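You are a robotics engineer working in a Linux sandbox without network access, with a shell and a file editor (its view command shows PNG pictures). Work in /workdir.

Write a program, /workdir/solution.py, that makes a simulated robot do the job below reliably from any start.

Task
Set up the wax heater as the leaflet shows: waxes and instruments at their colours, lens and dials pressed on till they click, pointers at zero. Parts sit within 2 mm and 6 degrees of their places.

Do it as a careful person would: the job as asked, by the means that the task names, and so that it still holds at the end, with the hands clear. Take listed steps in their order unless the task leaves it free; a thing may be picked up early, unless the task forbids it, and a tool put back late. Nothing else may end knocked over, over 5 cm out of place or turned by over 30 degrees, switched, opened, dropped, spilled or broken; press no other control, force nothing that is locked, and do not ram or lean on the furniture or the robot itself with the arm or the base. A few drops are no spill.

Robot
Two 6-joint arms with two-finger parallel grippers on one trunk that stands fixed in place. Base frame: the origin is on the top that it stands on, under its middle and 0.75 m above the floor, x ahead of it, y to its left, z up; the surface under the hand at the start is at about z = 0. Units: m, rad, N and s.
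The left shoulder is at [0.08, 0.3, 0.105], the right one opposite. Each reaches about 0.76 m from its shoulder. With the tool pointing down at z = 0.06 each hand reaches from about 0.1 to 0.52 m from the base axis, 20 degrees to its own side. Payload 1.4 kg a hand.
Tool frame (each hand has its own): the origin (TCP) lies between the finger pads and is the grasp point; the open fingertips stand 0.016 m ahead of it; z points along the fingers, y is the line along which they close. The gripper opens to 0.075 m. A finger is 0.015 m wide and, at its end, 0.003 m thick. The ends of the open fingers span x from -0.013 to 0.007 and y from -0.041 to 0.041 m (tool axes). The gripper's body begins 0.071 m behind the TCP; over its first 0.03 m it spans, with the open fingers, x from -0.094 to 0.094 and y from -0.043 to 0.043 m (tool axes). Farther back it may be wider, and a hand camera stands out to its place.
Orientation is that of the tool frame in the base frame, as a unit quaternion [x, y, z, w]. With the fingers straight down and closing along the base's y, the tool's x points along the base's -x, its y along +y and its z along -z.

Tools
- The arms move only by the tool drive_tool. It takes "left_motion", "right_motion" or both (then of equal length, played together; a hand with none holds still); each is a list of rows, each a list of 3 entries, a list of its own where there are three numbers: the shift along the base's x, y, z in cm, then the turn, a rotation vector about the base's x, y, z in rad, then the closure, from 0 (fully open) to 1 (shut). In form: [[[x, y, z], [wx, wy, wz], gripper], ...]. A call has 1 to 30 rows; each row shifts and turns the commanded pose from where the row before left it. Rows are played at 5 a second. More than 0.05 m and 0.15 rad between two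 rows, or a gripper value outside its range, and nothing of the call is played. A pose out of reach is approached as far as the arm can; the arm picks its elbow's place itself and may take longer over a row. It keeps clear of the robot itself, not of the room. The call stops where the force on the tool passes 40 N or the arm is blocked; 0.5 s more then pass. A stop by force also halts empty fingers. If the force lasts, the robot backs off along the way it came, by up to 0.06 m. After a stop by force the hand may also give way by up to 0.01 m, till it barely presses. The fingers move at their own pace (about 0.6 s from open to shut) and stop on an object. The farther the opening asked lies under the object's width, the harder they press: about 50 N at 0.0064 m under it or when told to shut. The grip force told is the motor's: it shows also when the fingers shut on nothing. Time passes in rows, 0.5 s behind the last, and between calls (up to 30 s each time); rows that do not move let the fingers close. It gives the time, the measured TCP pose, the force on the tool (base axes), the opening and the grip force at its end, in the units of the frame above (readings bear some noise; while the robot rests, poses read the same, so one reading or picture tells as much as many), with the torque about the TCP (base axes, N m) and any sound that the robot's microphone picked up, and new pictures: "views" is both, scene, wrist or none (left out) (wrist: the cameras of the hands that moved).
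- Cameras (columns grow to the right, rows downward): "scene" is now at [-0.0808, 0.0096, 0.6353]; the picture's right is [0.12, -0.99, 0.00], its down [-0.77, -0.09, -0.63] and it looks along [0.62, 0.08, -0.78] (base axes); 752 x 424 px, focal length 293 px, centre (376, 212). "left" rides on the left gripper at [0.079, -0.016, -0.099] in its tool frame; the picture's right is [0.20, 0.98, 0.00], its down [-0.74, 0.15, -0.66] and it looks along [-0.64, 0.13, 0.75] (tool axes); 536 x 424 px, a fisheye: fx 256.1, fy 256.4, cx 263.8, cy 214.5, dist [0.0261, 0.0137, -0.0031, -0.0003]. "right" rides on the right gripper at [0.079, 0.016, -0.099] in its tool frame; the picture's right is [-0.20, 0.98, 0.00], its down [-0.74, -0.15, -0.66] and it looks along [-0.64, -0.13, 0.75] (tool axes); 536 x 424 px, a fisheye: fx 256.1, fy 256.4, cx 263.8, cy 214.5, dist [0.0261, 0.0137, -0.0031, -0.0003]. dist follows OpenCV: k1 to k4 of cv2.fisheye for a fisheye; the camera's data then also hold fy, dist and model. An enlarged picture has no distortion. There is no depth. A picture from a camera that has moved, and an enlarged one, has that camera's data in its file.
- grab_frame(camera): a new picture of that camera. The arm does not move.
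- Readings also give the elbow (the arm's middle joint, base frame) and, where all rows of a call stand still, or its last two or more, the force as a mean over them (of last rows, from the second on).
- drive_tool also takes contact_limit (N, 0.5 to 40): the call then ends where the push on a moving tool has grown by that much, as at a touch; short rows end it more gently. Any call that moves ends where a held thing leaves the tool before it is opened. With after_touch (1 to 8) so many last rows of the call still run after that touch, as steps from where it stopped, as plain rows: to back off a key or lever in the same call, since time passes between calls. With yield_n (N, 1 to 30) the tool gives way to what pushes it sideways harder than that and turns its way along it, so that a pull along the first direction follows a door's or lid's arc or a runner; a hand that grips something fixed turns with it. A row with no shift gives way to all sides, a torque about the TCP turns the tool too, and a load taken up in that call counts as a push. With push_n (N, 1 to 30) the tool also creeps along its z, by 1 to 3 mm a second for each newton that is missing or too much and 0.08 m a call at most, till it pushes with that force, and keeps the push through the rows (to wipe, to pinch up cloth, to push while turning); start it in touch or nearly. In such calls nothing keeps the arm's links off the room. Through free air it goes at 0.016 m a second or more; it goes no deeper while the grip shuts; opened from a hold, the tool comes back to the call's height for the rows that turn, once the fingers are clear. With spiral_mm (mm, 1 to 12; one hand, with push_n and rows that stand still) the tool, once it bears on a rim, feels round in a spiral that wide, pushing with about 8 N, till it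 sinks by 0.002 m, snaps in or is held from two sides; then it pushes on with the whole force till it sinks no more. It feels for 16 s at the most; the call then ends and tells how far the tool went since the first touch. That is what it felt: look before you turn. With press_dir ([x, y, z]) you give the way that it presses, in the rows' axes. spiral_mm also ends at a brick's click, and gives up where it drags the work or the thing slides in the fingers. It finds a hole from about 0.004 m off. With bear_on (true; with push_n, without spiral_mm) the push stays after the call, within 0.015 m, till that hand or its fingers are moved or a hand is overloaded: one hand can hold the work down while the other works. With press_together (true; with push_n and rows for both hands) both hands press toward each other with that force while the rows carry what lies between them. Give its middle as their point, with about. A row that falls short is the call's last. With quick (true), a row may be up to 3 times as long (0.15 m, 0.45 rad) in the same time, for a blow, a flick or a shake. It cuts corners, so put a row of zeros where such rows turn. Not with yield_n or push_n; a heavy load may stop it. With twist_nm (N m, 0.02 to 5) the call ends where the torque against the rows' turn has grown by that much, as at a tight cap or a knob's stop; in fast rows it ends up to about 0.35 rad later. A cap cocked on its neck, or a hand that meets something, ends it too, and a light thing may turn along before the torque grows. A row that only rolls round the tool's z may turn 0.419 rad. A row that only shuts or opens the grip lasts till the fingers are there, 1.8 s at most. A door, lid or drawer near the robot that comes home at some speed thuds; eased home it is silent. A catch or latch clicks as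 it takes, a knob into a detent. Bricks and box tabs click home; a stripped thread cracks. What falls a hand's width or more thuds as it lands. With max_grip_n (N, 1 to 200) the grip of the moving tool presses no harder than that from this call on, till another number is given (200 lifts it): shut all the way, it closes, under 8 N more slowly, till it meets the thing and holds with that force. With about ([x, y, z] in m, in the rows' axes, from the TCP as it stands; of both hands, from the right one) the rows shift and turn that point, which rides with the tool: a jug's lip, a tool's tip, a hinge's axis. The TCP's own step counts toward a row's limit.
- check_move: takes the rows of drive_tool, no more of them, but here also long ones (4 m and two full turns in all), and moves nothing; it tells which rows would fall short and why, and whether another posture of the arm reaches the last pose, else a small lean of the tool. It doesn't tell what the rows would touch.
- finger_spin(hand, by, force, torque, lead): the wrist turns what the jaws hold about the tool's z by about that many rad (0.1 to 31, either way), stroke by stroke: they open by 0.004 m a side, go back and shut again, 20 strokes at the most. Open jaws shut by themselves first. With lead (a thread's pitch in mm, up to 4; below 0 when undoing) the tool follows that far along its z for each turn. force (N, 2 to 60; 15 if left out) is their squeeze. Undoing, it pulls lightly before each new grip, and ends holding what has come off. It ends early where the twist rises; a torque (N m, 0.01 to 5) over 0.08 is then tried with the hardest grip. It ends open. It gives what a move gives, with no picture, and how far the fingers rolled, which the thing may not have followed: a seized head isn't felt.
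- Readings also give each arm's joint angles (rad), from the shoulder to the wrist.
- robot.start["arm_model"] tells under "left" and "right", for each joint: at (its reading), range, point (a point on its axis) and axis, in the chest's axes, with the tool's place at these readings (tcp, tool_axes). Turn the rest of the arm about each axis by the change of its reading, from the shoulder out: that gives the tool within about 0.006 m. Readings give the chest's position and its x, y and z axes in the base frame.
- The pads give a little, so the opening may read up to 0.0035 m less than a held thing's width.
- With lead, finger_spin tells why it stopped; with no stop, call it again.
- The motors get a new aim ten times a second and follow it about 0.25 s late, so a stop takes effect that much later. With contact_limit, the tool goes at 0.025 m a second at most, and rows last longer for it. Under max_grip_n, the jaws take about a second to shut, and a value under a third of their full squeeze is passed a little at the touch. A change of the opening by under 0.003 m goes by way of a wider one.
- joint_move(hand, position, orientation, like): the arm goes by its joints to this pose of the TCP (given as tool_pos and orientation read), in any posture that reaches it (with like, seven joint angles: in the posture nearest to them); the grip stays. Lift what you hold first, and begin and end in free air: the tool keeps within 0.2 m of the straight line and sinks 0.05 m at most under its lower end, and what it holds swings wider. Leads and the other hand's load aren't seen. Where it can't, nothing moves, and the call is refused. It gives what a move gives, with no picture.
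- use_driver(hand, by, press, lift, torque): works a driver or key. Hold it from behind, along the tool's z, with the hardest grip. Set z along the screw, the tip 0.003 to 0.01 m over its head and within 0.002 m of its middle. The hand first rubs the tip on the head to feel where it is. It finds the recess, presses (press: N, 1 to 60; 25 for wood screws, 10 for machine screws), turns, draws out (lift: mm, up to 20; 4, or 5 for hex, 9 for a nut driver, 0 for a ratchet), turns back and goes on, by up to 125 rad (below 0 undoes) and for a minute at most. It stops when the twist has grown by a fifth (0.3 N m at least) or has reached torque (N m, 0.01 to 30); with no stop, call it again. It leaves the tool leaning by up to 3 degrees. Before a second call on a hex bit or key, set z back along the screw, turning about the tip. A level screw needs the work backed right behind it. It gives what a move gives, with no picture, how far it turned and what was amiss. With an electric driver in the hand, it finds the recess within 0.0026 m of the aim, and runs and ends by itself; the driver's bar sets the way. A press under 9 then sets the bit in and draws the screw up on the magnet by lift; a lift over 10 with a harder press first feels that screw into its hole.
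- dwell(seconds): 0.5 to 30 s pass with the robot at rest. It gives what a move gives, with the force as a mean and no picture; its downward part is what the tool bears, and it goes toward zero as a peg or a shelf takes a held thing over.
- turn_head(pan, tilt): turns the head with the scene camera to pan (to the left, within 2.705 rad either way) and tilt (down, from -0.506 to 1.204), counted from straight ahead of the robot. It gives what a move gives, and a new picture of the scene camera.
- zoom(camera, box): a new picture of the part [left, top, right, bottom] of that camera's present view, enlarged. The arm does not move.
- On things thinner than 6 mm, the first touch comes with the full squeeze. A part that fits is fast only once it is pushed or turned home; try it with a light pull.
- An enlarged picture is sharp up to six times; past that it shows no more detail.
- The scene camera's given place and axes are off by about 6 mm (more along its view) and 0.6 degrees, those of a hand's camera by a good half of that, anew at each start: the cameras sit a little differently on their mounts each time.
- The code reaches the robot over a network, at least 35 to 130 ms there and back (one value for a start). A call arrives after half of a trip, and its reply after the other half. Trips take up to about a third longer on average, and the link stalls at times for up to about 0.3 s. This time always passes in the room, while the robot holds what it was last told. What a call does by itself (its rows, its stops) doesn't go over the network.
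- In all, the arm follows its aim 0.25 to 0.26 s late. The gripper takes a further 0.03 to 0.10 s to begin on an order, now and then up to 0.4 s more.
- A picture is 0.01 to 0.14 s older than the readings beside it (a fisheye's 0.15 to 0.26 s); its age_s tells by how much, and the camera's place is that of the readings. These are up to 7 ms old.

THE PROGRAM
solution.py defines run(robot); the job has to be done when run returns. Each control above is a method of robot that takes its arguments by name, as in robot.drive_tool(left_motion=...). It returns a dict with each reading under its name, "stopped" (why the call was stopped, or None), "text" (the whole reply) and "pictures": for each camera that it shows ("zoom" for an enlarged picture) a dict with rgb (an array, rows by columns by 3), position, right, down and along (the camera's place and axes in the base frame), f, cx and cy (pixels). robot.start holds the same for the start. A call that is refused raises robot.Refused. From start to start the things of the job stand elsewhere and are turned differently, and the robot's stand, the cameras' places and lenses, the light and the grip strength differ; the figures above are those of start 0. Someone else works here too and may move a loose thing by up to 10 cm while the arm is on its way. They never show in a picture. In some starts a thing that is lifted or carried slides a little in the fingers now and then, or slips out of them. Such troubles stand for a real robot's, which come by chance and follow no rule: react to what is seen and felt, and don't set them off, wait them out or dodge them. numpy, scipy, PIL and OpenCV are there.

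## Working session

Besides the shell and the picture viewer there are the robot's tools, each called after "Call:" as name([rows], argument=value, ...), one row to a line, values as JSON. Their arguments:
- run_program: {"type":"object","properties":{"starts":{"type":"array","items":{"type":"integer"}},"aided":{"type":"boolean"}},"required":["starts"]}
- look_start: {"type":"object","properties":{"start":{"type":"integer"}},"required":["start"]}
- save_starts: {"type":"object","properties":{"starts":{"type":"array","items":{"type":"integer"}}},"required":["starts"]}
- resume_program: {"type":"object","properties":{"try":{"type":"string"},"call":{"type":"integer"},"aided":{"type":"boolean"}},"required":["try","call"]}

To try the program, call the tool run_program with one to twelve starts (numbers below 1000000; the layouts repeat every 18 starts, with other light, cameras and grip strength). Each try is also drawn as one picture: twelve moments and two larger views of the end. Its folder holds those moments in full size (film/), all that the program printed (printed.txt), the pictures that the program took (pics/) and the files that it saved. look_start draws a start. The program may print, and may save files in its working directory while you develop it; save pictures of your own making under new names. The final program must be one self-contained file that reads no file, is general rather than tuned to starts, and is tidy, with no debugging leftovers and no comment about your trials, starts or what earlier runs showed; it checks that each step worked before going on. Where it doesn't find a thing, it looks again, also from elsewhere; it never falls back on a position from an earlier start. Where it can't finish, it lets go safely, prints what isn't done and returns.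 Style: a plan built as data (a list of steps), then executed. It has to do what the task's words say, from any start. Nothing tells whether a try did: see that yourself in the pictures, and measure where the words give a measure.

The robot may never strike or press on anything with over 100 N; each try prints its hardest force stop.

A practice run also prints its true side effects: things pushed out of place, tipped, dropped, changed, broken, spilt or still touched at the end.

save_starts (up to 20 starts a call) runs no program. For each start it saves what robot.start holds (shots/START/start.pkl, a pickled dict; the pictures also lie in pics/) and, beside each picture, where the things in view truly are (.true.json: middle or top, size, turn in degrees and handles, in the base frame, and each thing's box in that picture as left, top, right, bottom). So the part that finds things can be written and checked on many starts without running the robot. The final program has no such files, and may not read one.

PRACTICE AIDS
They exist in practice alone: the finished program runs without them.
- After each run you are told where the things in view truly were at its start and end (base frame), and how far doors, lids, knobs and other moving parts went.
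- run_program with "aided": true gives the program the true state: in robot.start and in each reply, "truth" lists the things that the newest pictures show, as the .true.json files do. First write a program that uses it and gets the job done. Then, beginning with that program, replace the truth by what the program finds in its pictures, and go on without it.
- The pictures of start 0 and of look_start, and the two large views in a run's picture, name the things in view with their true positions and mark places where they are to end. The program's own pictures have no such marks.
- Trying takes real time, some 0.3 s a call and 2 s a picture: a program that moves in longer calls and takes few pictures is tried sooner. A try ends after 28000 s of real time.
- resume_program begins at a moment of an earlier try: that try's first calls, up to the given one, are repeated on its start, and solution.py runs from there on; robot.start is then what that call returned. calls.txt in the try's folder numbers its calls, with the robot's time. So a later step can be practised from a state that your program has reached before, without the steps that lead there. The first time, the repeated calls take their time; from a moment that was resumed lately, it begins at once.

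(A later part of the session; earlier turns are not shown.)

View /tmp/end039.png

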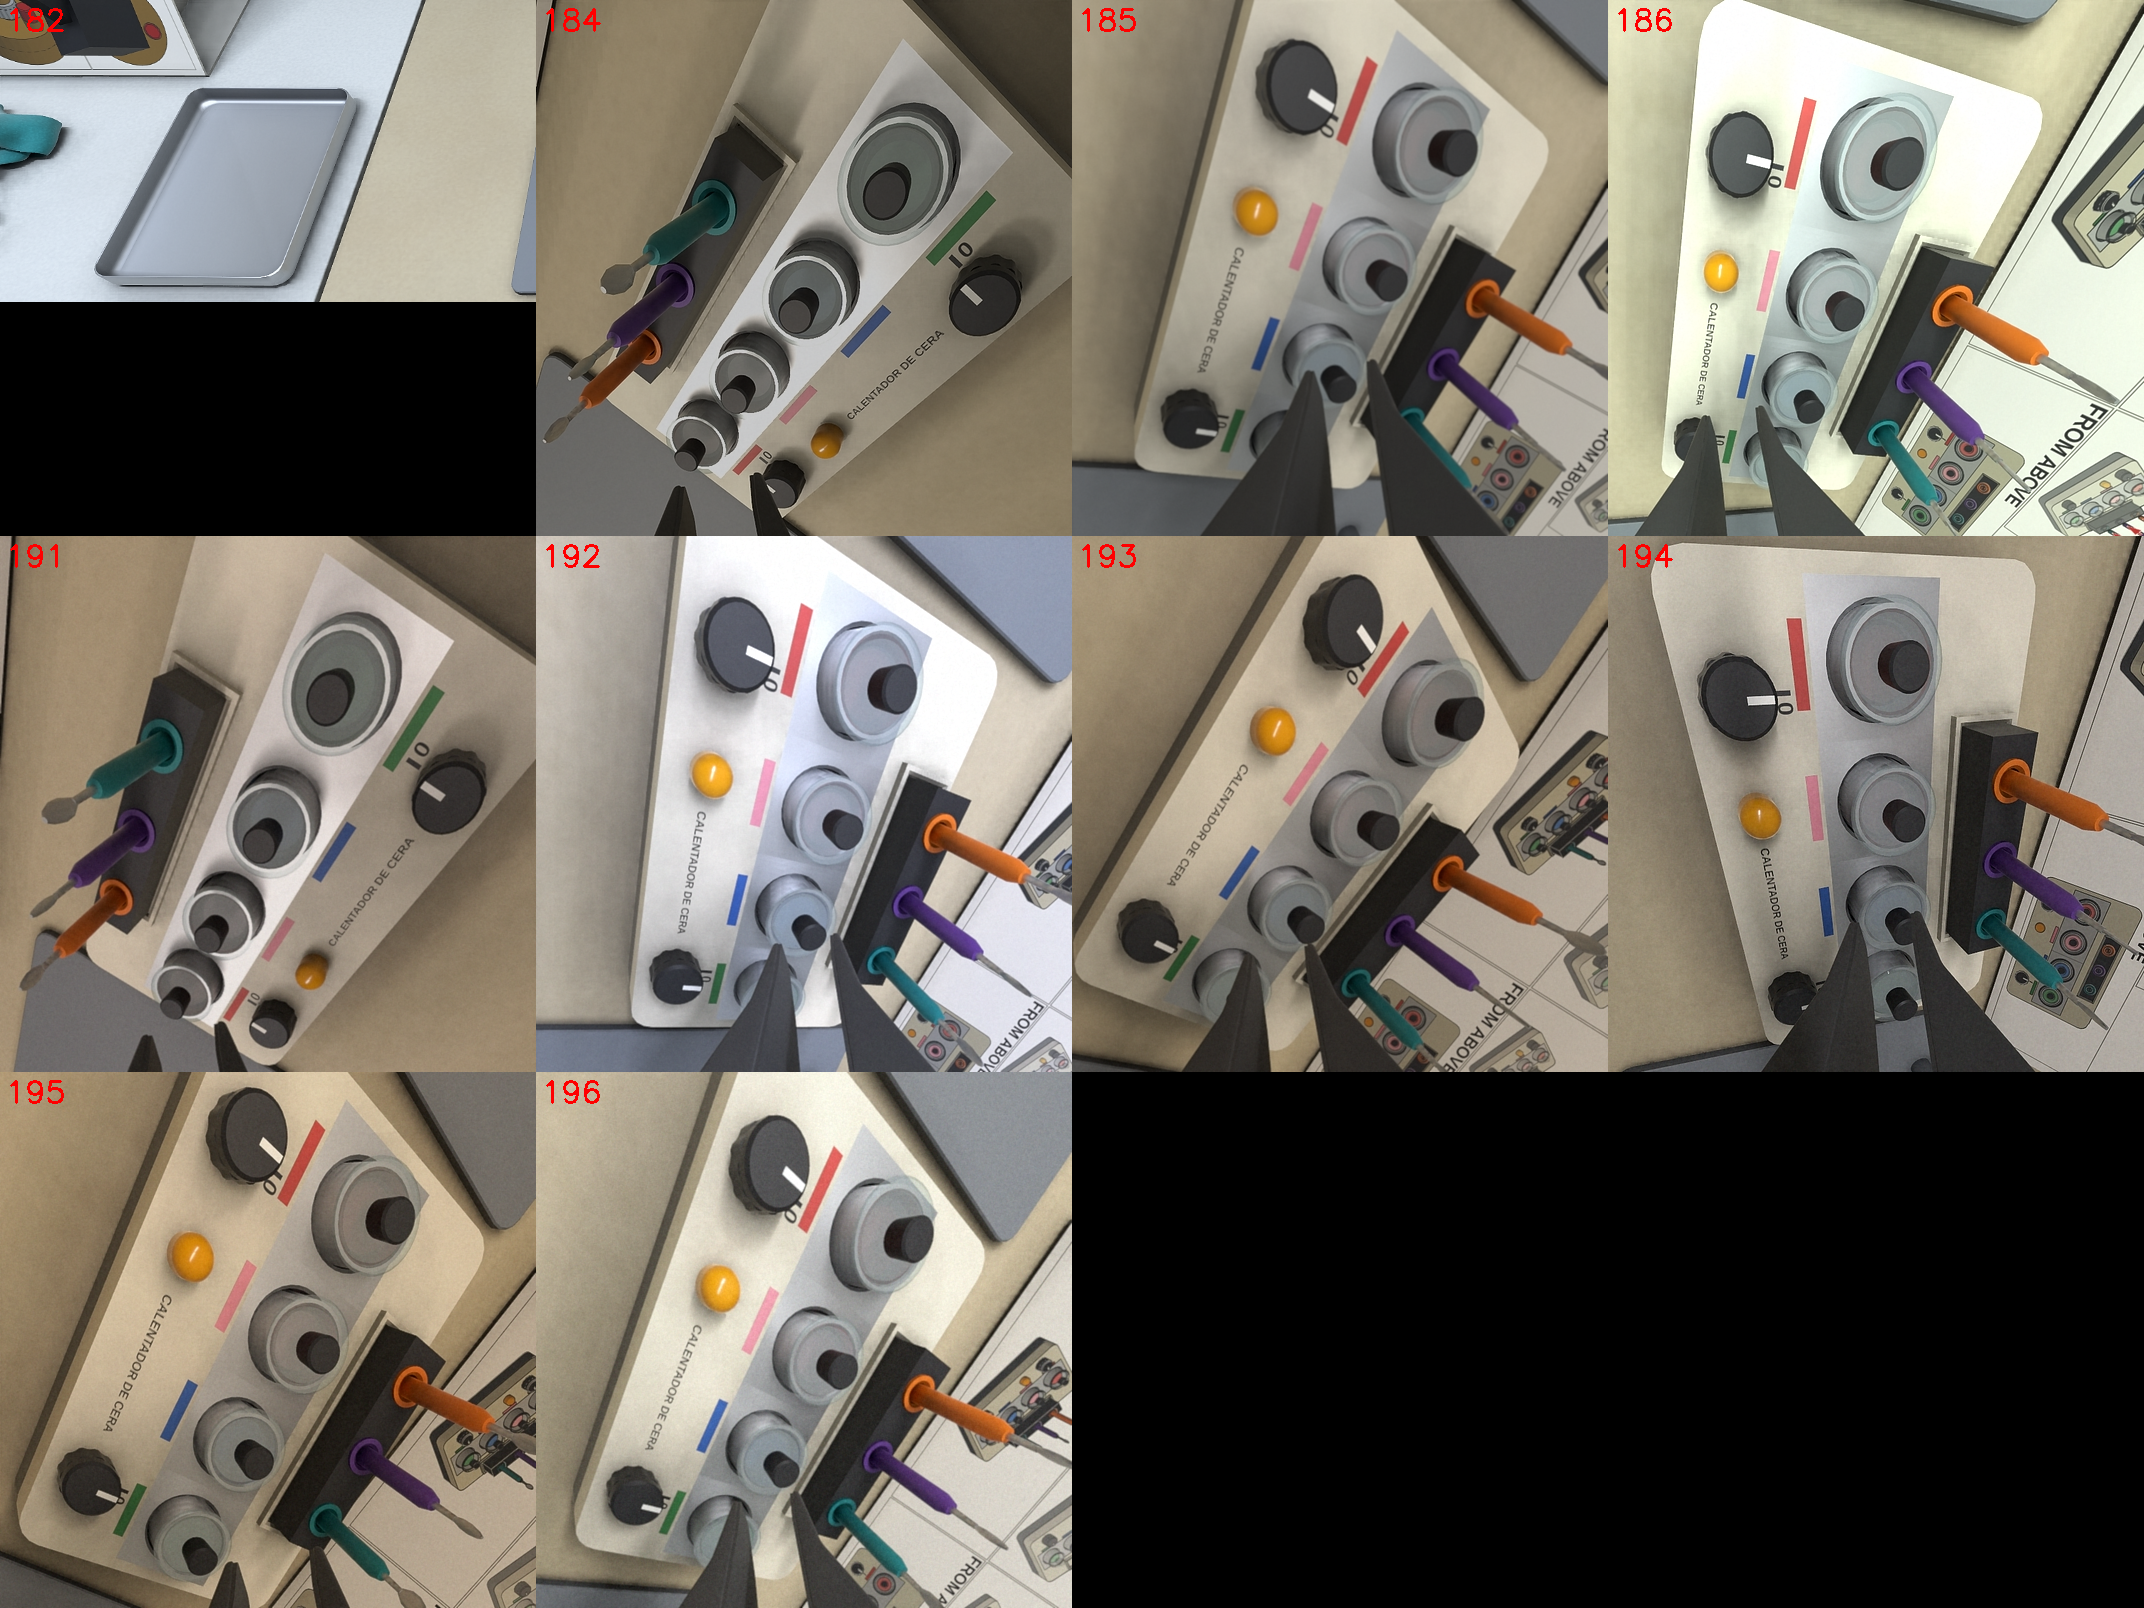

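View /workdir/runs/039_start182/film.png

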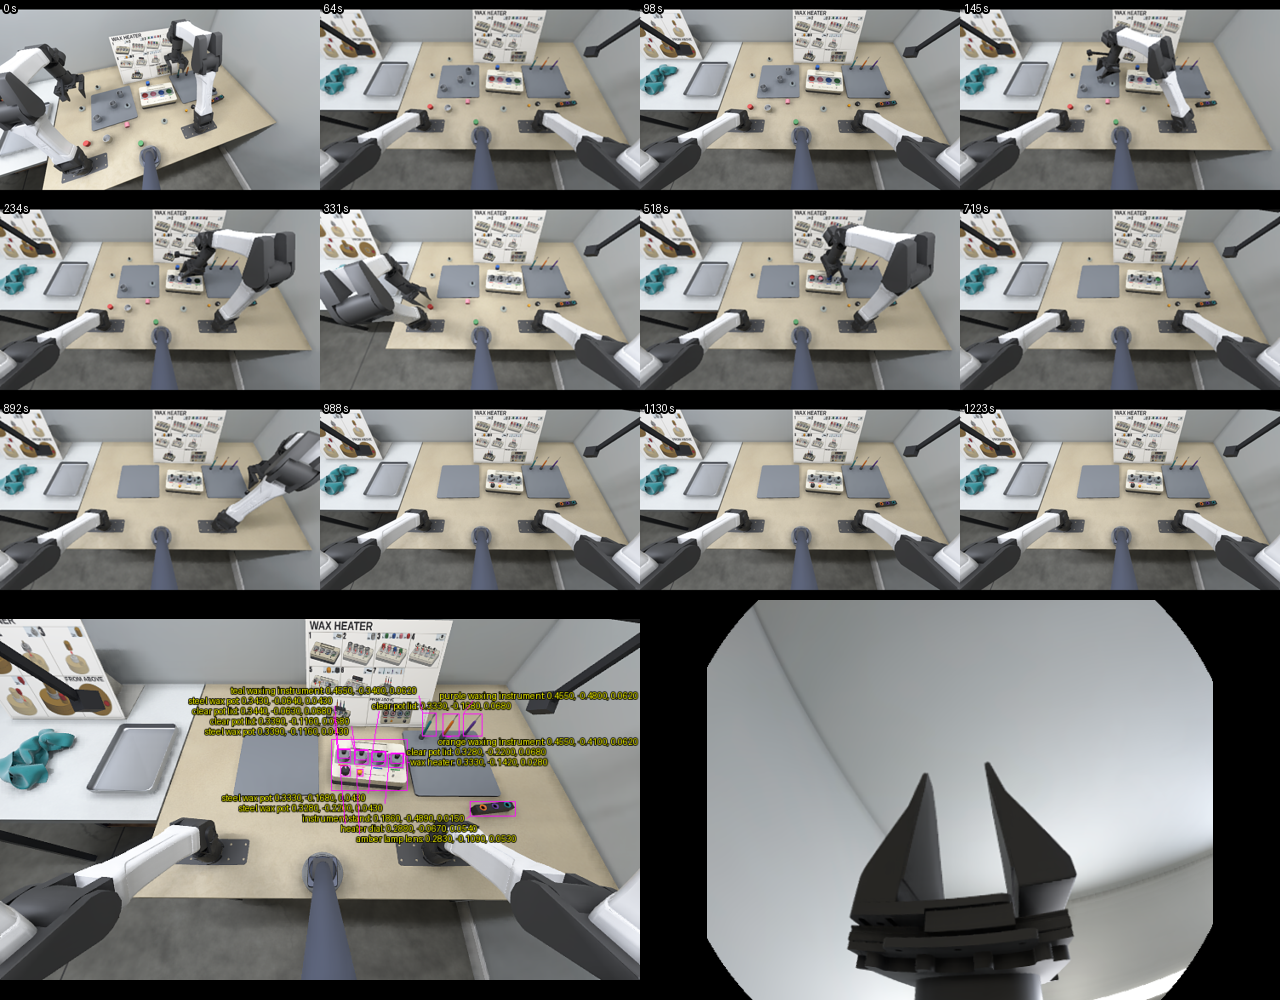

